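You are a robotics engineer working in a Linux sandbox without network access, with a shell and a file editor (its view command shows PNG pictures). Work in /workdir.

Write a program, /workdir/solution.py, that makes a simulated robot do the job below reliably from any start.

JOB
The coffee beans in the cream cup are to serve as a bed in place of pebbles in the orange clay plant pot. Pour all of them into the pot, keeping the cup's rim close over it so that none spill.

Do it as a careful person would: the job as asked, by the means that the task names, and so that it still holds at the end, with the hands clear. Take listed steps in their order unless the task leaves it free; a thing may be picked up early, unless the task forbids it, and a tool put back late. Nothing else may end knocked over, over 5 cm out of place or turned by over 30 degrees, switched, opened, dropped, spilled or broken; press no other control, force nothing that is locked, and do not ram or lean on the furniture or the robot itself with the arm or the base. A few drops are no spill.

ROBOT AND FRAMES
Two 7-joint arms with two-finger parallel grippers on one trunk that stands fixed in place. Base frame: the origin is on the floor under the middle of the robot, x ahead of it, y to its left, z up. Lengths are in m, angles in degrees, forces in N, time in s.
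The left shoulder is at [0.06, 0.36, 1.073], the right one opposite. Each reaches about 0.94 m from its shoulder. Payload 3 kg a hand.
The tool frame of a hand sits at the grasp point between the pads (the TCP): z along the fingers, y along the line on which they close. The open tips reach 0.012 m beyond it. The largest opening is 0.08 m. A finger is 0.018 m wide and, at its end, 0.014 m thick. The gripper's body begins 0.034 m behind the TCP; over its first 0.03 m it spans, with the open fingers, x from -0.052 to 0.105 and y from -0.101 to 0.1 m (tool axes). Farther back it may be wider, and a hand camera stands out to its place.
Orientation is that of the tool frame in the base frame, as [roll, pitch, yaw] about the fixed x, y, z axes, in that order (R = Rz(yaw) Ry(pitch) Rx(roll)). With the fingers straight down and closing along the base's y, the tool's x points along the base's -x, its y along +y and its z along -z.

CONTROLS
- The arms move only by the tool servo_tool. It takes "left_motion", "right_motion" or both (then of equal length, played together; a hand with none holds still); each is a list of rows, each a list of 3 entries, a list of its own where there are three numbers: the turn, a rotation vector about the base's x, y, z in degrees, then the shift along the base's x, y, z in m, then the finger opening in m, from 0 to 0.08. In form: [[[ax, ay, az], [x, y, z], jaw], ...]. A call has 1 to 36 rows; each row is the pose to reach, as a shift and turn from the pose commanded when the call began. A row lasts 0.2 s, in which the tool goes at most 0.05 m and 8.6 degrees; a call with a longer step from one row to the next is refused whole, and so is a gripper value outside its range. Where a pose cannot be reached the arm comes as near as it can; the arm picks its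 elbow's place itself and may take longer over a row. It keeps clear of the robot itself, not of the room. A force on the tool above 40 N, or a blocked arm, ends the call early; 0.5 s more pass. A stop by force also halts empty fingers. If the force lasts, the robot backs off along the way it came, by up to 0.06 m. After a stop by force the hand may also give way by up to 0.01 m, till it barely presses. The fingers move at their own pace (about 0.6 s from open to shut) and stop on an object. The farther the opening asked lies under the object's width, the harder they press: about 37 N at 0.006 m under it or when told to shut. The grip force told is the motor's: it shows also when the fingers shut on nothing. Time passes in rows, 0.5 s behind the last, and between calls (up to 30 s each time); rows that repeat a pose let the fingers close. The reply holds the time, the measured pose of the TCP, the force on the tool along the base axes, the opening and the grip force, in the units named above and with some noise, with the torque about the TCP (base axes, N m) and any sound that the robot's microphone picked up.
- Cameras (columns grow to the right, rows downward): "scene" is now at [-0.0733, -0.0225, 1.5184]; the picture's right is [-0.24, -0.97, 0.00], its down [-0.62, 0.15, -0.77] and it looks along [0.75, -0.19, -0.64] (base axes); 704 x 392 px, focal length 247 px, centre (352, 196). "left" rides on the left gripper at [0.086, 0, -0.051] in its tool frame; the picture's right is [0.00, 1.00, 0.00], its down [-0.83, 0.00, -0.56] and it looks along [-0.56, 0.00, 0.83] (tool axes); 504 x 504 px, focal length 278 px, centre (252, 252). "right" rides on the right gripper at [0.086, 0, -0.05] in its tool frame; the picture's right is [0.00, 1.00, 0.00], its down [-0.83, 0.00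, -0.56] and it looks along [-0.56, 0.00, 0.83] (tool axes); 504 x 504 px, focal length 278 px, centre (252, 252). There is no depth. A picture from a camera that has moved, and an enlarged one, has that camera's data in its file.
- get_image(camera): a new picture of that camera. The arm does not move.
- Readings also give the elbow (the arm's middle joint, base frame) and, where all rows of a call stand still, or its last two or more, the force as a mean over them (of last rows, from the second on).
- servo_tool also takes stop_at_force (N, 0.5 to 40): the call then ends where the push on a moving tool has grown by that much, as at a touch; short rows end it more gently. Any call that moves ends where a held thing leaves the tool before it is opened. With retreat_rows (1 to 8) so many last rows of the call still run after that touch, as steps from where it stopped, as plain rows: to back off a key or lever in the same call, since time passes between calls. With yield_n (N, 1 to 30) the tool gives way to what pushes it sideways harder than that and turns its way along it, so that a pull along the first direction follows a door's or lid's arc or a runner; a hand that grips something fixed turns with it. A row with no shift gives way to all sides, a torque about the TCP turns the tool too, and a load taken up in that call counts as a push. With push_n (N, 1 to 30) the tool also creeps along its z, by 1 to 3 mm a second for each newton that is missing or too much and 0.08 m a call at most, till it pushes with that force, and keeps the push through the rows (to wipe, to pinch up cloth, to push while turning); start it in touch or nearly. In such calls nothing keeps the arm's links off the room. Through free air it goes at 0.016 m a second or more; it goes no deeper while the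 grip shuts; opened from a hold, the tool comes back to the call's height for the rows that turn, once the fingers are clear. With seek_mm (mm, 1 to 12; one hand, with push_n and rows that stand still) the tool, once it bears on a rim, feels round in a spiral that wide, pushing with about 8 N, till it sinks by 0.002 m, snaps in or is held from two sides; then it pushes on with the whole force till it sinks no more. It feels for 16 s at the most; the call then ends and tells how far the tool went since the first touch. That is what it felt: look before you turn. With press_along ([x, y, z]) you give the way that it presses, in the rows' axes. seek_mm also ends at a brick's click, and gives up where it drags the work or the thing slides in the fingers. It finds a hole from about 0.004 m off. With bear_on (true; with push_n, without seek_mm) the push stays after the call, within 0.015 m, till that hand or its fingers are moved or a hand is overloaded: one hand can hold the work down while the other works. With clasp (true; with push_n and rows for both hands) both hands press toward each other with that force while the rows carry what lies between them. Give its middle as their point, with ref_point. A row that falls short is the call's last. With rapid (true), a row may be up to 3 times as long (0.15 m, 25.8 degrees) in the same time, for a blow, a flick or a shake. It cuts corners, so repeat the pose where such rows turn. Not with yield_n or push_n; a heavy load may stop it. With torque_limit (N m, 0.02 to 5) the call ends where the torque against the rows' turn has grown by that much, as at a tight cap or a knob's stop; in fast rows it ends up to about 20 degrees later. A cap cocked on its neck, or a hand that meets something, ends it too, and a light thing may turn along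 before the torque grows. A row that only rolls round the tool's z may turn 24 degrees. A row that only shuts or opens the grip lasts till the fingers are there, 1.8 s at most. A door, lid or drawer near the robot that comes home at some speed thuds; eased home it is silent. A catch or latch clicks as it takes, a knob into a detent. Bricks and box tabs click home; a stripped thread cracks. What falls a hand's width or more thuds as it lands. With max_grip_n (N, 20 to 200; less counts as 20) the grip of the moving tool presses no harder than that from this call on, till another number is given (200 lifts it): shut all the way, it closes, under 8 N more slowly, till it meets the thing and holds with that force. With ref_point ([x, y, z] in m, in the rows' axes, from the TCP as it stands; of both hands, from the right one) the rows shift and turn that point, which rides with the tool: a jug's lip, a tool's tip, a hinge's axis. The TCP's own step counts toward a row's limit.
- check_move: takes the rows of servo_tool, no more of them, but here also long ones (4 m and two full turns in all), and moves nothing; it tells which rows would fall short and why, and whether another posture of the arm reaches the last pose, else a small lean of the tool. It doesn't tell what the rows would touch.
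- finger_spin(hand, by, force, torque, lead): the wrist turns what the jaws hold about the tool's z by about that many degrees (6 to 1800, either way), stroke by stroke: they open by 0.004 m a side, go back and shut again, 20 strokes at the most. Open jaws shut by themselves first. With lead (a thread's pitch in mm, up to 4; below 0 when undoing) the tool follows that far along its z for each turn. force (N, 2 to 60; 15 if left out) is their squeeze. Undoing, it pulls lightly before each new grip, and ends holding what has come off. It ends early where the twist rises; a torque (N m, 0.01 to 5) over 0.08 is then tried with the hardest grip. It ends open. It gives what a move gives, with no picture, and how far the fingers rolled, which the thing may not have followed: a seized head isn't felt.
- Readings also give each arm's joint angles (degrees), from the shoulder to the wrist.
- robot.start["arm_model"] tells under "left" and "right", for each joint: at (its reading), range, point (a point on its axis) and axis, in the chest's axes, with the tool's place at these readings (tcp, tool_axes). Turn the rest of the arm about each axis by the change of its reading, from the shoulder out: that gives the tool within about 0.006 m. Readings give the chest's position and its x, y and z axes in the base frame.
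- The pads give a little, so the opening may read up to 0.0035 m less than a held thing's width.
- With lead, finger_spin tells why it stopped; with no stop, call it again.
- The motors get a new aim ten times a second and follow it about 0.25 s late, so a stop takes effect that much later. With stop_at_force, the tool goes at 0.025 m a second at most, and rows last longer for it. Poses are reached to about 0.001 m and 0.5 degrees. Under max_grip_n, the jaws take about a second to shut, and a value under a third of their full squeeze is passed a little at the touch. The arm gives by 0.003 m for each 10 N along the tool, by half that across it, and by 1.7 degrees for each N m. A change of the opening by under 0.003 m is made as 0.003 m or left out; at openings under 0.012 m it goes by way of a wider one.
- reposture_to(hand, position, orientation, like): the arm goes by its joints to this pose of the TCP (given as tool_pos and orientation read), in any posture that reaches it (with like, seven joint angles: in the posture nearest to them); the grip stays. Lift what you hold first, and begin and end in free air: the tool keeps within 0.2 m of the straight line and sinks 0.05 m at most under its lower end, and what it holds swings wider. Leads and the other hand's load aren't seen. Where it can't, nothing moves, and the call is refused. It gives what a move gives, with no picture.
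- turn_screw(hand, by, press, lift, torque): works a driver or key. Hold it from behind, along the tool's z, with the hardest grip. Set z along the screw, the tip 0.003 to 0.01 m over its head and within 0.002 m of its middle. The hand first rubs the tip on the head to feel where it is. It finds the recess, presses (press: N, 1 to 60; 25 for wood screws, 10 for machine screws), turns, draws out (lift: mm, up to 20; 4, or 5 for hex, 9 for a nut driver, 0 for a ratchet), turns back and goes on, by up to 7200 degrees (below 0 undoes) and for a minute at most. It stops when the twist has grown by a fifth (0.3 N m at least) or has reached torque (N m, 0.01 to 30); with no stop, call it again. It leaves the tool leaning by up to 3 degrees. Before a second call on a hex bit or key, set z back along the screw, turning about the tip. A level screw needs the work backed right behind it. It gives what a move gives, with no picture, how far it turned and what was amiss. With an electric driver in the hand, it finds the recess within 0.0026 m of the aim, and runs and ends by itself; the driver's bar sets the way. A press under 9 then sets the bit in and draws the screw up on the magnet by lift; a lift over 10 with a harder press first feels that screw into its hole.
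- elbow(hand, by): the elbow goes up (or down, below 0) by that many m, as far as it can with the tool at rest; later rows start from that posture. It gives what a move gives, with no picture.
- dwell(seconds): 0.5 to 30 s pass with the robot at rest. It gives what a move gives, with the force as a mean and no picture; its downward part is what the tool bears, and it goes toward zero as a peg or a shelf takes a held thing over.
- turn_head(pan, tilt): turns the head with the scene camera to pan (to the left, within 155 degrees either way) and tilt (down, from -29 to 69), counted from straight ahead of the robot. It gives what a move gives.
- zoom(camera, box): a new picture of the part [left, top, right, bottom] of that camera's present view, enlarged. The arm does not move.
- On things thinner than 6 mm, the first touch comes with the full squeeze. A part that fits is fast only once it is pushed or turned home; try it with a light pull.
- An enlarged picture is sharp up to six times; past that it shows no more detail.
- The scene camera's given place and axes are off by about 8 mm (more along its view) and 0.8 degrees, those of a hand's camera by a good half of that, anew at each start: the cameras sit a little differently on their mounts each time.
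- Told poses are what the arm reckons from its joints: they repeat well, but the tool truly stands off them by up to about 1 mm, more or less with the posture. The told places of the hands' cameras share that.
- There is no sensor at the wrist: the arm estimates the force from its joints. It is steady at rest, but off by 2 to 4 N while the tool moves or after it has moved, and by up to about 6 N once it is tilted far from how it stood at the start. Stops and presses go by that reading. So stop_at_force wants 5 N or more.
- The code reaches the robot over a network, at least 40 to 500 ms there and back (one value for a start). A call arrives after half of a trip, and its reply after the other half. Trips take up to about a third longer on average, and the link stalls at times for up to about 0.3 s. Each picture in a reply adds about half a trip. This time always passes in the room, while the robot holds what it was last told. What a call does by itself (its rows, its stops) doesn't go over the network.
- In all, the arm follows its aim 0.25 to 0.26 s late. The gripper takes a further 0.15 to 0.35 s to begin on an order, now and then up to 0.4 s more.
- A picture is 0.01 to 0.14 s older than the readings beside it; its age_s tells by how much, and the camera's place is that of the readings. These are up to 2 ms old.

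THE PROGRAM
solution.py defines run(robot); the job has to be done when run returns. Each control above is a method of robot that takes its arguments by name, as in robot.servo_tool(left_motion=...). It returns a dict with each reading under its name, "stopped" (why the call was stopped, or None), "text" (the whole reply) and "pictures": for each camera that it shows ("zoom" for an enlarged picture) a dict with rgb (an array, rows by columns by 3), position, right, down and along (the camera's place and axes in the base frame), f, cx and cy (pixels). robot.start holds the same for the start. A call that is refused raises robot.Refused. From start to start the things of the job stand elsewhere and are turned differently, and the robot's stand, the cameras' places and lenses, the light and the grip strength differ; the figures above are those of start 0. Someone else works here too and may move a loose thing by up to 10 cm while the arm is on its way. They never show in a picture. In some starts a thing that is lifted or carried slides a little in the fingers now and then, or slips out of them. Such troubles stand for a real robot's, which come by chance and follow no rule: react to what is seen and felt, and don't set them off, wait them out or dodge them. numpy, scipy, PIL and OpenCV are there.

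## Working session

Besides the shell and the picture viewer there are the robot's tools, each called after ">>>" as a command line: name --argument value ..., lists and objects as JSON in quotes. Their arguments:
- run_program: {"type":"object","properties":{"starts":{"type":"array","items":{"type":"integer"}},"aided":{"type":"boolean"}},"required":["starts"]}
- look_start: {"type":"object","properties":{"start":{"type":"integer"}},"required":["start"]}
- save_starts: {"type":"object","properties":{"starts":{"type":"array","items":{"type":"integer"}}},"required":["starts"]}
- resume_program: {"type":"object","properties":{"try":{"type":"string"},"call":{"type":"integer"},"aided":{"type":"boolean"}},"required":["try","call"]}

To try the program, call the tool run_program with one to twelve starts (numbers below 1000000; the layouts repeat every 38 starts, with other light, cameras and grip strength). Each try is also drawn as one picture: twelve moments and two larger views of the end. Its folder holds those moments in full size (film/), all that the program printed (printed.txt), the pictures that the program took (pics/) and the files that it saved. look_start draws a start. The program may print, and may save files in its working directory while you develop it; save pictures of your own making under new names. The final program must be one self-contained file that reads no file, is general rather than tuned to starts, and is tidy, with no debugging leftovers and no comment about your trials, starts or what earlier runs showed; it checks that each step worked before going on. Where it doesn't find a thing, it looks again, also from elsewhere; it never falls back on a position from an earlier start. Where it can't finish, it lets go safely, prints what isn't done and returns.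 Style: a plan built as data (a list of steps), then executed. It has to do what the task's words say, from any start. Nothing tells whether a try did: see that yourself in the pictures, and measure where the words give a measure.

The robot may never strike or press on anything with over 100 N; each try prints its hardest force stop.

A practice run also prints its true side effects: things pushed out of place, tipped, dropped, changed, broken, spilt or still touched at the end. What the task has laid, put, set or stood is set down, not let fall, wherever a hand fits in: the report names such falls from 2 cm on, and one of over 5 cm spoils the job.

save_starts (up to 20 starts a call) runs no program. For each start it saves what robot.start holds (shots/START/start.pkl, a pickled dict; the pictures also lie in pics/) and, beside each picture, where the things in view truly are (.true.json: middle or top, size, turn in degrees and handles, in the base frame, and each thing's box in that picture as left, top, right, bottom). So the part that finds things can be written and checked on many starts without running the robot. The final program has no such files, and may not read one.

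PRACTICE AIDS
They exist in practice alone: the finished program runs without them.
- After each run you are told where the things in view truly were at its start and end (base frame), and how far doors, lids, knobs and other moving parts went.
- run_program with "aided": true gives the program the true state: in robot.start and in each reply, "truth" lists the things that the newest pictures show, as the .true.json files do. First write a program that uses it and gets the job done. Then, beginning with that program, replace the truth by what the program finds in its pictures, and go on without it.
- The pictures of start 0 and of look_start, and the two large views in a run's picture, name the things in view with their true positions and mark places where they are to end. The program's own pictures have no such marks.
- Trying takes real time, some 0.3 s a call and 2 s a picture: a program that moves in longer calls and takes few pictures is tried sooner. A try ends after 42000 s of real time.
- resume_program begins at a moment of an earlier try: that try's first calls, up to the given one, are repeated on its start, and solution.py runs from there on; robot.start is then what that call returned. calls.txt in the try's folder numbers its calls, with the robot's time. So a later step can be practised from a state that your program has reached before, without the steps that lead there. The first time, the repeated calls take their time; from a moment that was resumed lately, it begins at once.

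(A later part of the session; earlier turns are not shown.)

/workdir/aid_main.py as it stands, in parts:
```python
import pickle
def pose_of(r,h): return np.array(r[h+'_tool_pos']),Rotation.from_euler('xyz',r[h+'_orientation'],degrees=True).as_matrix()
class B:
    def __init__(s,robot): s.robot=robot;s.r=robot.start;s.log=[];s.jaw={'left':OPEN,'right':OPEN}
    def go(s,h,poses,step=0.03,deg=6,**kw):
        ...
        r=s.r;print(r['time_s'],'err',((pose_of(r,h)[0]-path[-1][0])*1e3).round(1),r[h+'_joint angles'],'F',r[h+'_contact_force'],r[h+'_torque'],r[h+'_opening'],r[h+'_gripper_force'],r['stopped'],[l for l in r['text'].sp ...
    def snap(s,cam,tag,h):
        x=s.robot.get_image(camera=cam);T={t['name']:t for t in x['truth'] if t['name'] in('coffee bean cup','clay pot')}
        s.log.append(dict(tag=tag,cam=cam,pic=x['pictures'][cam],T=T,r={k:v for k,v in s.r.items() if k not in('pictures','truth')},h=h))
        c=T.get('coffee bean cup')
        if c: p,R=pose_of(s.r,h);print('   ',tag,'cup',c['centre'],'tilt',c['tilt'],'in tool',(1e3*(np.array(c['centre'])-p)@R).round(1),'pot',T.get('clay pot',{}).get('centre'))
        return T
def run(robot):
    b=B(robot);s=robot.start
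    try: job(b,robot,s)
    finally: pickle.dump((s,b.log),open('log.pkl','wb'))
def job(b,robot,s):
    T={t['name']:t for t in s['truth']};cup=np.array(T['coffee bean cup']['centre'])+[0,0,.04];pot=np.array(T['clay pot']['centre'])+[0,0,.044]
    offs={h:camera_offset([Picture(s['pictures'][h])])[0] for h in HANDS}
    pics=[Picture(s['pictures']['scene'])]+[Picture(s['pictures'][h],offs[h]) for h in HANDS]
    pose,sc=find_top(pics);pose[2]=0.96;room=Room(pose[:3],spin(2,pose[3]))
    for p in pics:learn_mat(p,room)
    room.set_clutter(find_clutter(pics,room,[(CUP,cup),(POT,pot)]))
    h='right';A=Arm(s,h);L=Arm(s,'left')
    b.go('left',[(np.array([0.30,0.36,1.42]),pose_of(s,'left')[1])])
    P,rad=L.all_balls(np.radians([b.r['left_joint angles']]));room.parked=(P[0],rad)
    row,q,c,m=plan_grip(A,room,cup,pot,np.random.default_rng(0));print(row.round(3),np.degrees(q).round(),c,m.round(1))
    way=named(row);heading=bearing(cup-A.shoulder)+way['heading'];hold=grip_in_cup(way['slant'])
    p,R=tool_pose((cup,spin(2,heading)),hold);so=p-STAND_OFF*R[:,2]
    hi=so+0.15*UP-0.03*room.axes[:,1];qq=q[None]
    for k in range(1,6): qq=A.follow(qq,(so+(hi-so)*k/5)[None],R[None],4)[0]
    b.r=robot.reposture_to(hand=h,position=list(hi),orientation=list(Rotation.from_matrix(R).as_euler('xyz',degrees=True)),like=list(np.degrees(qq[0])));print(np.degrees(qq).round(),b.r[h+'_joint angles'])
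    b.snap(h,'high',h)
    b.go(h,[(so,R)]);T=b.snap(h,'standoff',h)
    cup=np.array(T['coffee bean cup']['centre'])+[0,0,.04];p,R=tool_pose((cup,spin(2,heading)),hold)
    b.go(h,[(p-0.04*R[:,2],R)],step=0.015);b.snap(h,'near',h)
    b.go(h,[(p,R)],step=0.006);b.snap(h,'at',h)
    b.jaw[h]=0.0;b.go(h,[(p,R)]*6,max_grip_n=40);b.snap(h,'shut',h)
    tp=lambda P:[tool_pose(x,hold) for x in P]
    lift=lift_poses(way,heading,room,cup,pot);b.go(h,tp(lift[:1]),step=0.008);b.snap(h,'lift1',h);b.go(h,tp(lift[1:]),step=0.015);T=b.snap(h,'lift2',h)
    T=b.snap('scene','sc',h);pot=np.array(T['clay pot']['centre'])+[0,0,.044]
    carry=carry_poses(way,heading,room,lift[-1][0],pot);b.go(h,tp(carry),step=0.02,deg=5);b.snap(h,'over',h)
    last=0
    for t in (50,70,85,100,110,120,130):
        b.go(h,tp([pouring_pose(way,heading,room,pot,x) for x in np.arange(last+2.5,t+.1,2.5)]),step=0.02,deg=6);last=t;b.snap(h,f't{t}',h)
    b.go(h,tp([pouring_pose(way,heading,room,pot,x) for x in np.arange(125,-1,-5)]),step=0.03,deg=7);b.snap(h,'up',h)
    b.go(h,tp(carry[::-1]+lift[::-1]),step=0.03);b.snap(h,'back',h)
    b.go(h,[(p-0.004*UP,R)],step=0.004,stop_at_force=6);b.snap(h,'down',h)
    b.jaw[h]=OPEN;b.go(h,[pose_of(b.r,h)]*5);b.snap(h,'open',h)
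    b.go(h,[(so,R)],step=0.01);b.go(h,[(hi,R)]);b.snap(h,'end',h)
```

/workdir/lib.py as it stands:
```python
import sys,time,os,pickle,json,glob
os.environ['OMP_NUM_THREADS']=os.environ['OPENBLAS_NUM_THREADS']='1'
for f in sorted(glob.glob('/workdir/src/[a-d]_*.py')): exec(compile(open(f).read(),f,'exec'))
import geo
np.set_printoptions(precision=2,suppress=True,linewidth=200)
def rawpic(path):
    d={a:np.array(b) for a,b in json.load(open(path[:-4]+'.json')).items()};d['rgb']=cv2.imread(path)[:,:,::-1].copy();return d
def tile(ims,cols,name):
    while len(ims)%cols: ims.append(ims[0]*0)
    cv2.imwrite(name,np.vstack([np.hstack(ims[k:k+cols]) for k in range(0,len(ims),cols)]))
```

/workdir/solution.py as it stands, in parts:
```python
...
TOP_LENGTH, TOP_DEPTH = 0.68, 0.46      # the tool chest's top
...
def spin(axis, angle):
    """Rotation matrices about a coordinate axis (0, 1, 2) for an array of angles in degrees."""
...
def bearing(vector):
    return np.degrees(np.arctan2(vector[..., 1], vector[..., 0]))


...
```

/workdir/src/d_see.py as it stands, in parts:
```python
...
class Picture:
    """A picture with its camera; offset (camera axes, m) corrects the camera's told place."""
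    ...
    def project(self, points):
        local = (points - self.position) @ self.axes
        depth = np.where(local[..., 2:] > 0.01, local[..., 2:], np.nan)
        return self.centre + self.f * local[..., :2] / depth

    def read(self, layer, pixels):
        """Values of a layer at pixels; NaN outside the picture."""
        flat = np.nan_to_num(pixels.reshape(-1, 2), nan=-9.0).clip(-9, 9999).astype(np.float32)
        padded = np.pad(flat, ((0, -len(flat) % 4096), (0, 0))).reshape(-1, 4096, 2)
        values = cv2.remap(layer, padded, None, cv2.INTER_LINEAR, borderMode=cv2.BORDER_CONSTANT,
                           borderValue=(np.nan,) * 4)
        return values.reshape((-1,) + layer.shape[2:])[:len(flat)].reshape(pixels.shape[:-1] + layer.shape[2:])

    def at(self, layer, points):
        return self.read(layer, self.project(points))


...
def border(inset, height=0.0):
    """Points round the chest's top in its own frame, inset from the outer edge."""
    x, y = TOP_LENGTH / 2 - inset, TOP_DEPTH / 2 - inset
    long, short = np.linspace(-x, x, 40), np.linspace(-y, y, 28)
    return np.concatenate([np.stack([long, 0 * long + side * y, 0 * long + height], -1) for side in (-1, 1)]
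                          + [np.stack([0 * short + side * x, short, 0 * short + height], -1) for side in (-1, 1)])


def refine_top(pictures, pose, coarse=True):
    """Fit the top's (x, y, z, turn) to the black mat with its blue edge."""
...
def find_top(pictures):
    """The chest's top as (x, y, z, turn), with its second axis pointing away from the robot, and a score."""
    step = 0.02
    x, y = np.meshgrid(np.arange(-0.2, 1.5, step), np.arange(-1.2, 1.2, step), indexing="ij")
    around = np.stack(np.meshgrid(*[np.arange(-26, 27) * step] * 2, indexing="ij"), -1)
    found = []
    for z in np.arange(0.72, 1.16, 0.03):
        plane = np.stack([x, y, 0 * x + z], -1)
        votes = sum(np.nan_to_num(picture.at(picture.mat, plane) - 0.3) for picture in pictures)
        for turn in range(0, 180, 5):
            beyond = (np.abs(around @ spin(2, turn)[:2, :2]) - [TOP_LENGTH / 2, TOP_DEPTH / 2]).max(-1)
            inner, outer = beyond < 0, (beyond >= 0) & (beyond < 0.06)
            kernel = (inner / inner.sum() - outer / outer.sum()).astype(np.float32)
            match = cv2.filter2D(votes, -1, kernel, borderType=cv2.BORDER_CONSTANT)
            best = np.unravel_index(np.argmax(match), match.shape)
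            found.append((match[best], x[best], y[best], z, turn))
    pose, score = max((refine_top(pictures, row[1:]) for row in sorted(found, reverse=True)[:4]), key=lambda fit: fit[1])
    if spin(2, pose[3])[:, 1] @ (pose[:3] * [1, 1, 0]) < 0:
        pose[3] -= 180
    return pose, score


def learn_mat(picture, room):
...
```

View /workdir/v/a.png

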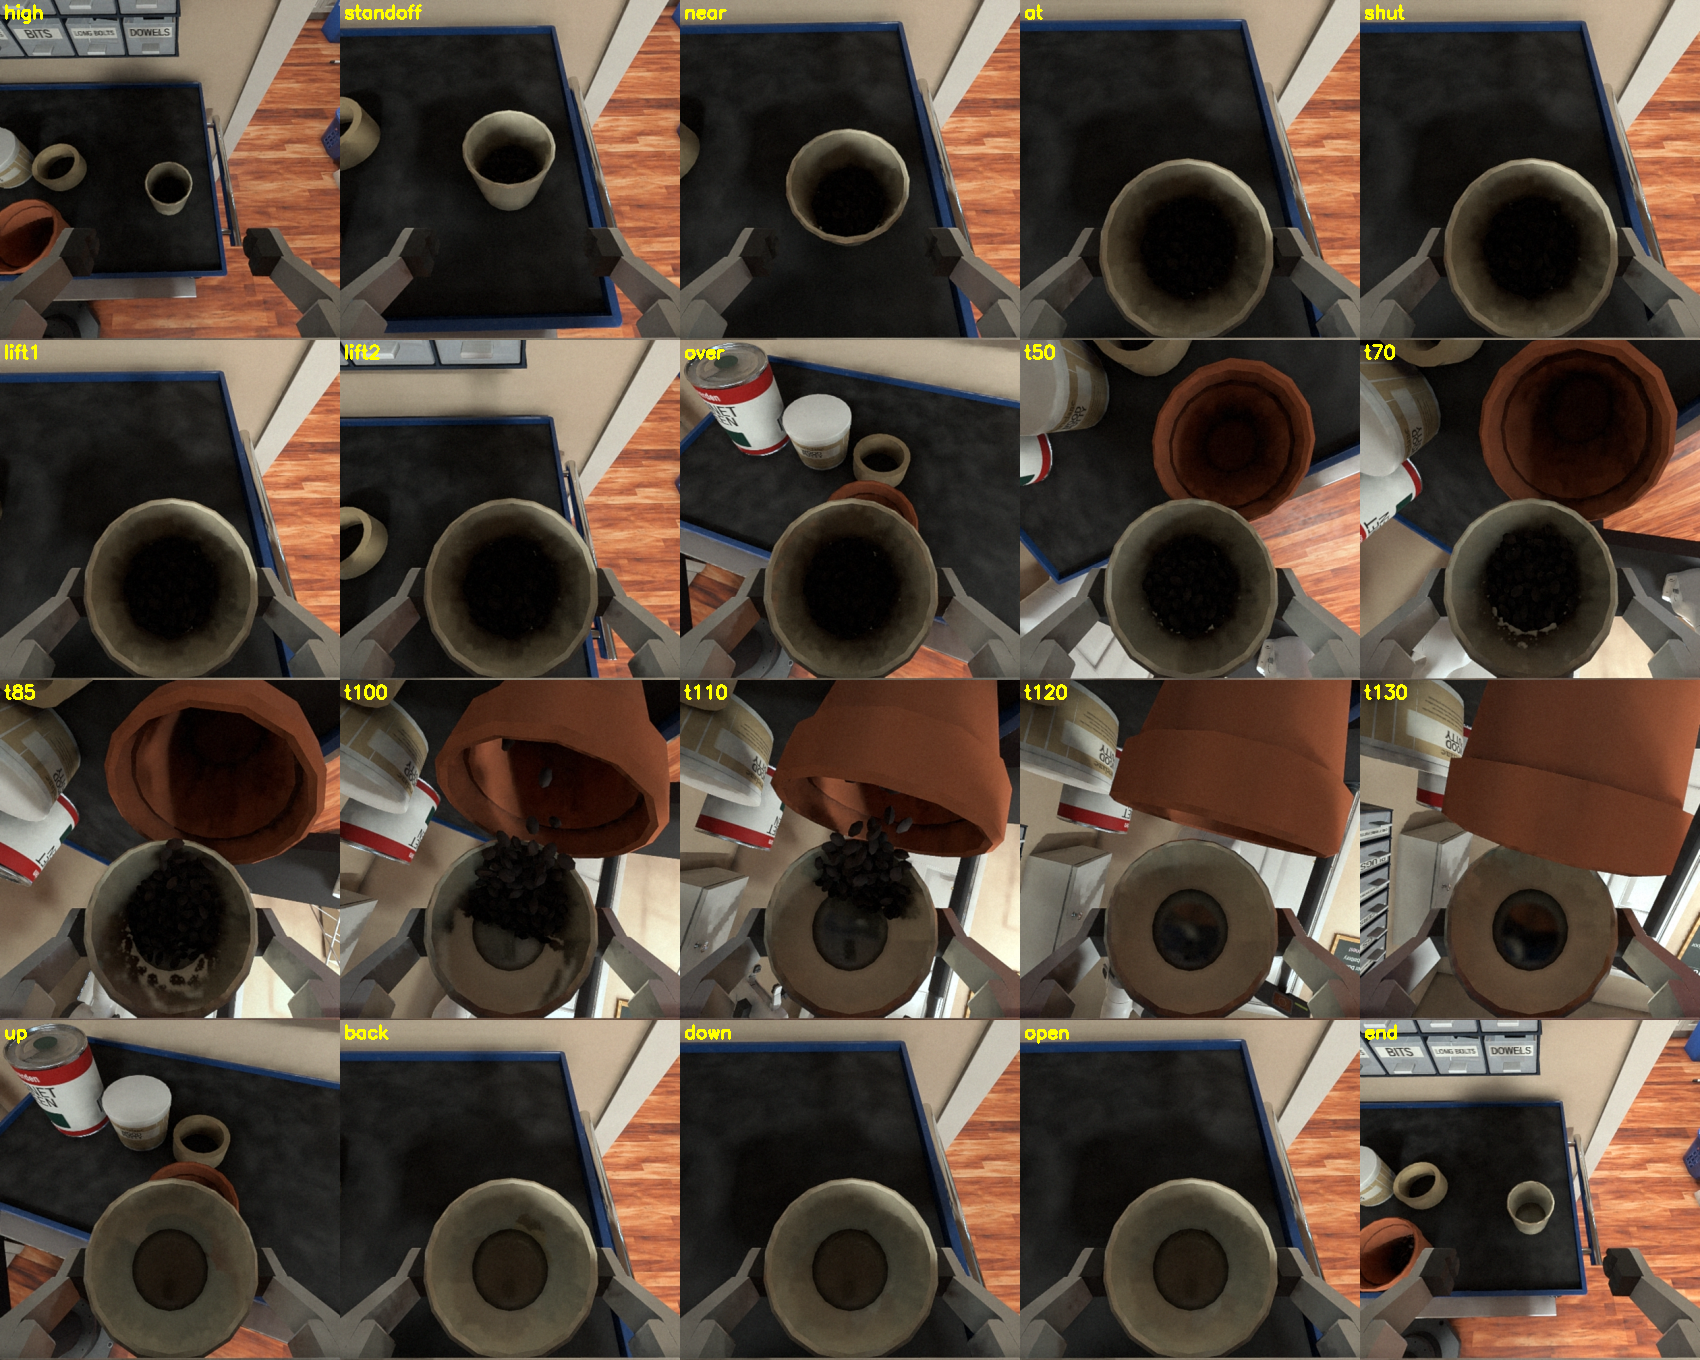

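```bash
cd /workdir; python - <<'E'
s=open('src/d_see.py').read()
a=s.index("    step = 0.02\n    x, y = np.meshgrid(np.arange(-0.2");b=s.index("    if spin(2, pose[3])[:, 1]")
s=s[:a]+'''    step = 0.02
    x, y = np.meshgrid(np.arange(-0.2, 1.5, step), np.arange(-1.2, 1.2, step), indexing="ij")
    around = np.stack(np.meshgrid(*[np.arange(-26, 27) * step] * 2, indexing="ij"), -1)
    blues = [cv2.dilate(picture.blue, np.ones((1 + int(picture.f / 40),) * 2)) for picture in pictures]
    found = {}
    for z in np.arange(0.72, 1.16, 0.03):
        plane = np.stack([x, y, 0 * x + z], -1)
        mat = sum(np.nan_to_num(picture.at(picture.mat, plane) - 0.3) for picture in pictures)
        blue = sum(np.nan_to_num(picture.at(layer, plane)) for picture, layer in zip(pictures, blues))
        for turn in range(0, 180, 5):
            beyond = (np.abs(around @ spin(2, turn)[:2, :2]) - [TOP_LENGTH / 2, TOP_DEPTH / 2]).max(-1)
            inner, edge, outer = (part.astype(np.float32) / part.sum() for part in (
                beyond < -0.02, np.abs(beyond) < 0.012, np.abs(beyond - 0.035) < 0.025))
            match = (cv2.filter2D(mat, -1, inner - outer, borderType=cv2.BORDER_CONSTANT)
                     + cv2.filter2D(blue, -1, 1.5 * edge - 3 * inner, borderType=cv2.BORDER_CONSTANT))
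            best = np.unravel_index(np.argmax(match), match.shape)
            found[turn] = max(found.get(turn, ()), (match[best], x[best], y[best], z, turn))
    fits = [refine_top(pictures, row[1:]) for row in sorted(found.values(), reverse=True)[:6]]
    pose, score = max(fits, key=lambda fit: fit[1])
'''+s[b:]
open('src/d_see.py','w').write(s)
s=open('aid_main.py').read()
s=s.replace("print(","note(").replace("import pickle\n","import pickle\nNOTES=[]\ndef note(*a): NOTES.append(' '.join(map(str,a)))\n")
s=s.replace("    finally: pickle.dump((s,b.log),open('log.pkl','wb'))","    finally: pickle.dump((s,b.log),open('log.pkl','wb'));open('notes.txt','w').write('\\n'.join(NOTES))")
s=s.replace("def snap(s,cam,tag,h):\n        x=s.robot.get_image(camera=cam);","def snap(s,cam,tag,h,box=None):\n        x=s.robot.get_image(camera=cam) if box is None else s.robot.zoom(camera=cam,box=box);")
s=s.replace("pic=x['pictures'][cam]","pic=x['pictures'][cam if box is None else 'zoom']").replace("        return T\n","        s.T.update(T);s.pic=s.log[-1]['pic'];return s.T\n").replace("s.log=[];","s.log=[];s.T={};")
s=s.replace("""    b.go('left',[(np.array([0.30,0.36,1.42]),pose_of(s,'left')[1])])
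""","""    def zoomtop(cam,tag):
        b.snap(cam,tag,h);P=Picture(b.pic);u=P.project(np.concatenate([border(-0.02),border(-0.02,0.13)])@room.axes.T+room.middle);H,W=P.mat.shape
        box=np.r_[np.nanmin(u,0),np.nanmax(u,0)].clip(0,[W,H,W,H]).astype(int).tolist();b.snap(cam,tag+'z',h,box);return box
    for hh,X in (('left',L),('right',A)):
        pl=X.shoulder+[0.24,0,0.35];b.go(hh,[(pl,spin(2,bearing(room.middle-pl))@np.diag([-1.,1,-1]))])
    d=room.middle-pics[0].position;b.r=robot.turn_head(pan=float(bearing(d)),tilt=float(np.degrees(np.arctan2(-d[2],np.hypot(*d[:2])))))
    boxes={c:zoomtop(c,'sv') for c in('scene','left','right')}
""")
s=s.replace("    T=b.snap('scene','sc',h);","    b.snap('left','liftL',h,boxes['left']);T=b.snap('scene','sc',h,boxes['scene']);")
s=s.replace("for t in (50,70,85,100,110,120,130):","for t in (50,70,100,130):")
s=s.replace("b.snap(h,'back',h)","pass").replace("b.snap(h,'open',h)","pass").replace("b.snap(h,'at',h)","pass")
open('aid_main.py','w').write(s)
E
python t_see.py '[1,5,10,18]' v/a.png > s1.txt 2>&1 & python t_see.py '[24,26,31,36,37]' v/b.png > s2.txt 2>&1; wait; cat s1.txt s2.txt; cat src/[a-d]_*.py aid_main.py > solution.py
```

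```text
1 top 10 143 -19 -0.7 s0.62 | [13.11 -2.62] 0.51 2nd 0.36 | [7.5  2.99] 0.57 2nd 0.36 t 2 1 0
5 top -18 47 -22 0.1 s0.88 | [110.04 242.28] 0.56 2nd 0.49 | [ 16.02 -14.1 ] 0.69 2nd 0.23 t 2 1 0
10 top 3 102 -6 -0.1 s1.16 | [12.13 -2.24] 0.83 2nd 0.49 | [ 8.11 -0.25] 0.79 2nd 0.22 t 2 1 0
18 top 16 98 -17 0.0 s0.76 | [ 28.3  -18.96] 0.64 2nd 0.43 | [21.97 -3.88] 0.74 2nd 0.25 t 2 1 0
24 top 25 104 -18 0.2 s0.91 | [ 18.35 -12.43] 0.63 2nd 0.48 | [ 9.92 -6.58] 0.66 2nd 0.19 t 2 1 0
26 top 3 105 2 -1.0 s1.04 | [ 3.96 -4.02] 0.84 2nd 0.45 | [5.17 4.8 ] 0.63 2nd 0.19 t 2 1 0
31 top 4 174 -101 1.5 s0.53 | [213.07 264.64] 0.46 2nd 0.40 | [  2.33 -14.53] 0.31 2nd 0.25 t 2 1 0
36 top 1 102 -6 0.0 s1.22 | [9.14 2.13] 0.80 2nd 0.42 | [0.81 3.92] 0.58 2nd 0.17 t 2 1 0
37 top 12 100 -3 0.3 s0.89 | [ 5.65 -5.77] 0.75 2nd 0.56 | [2.64 2.38] 0.87 2nd 0.27 t 2 1 0
```

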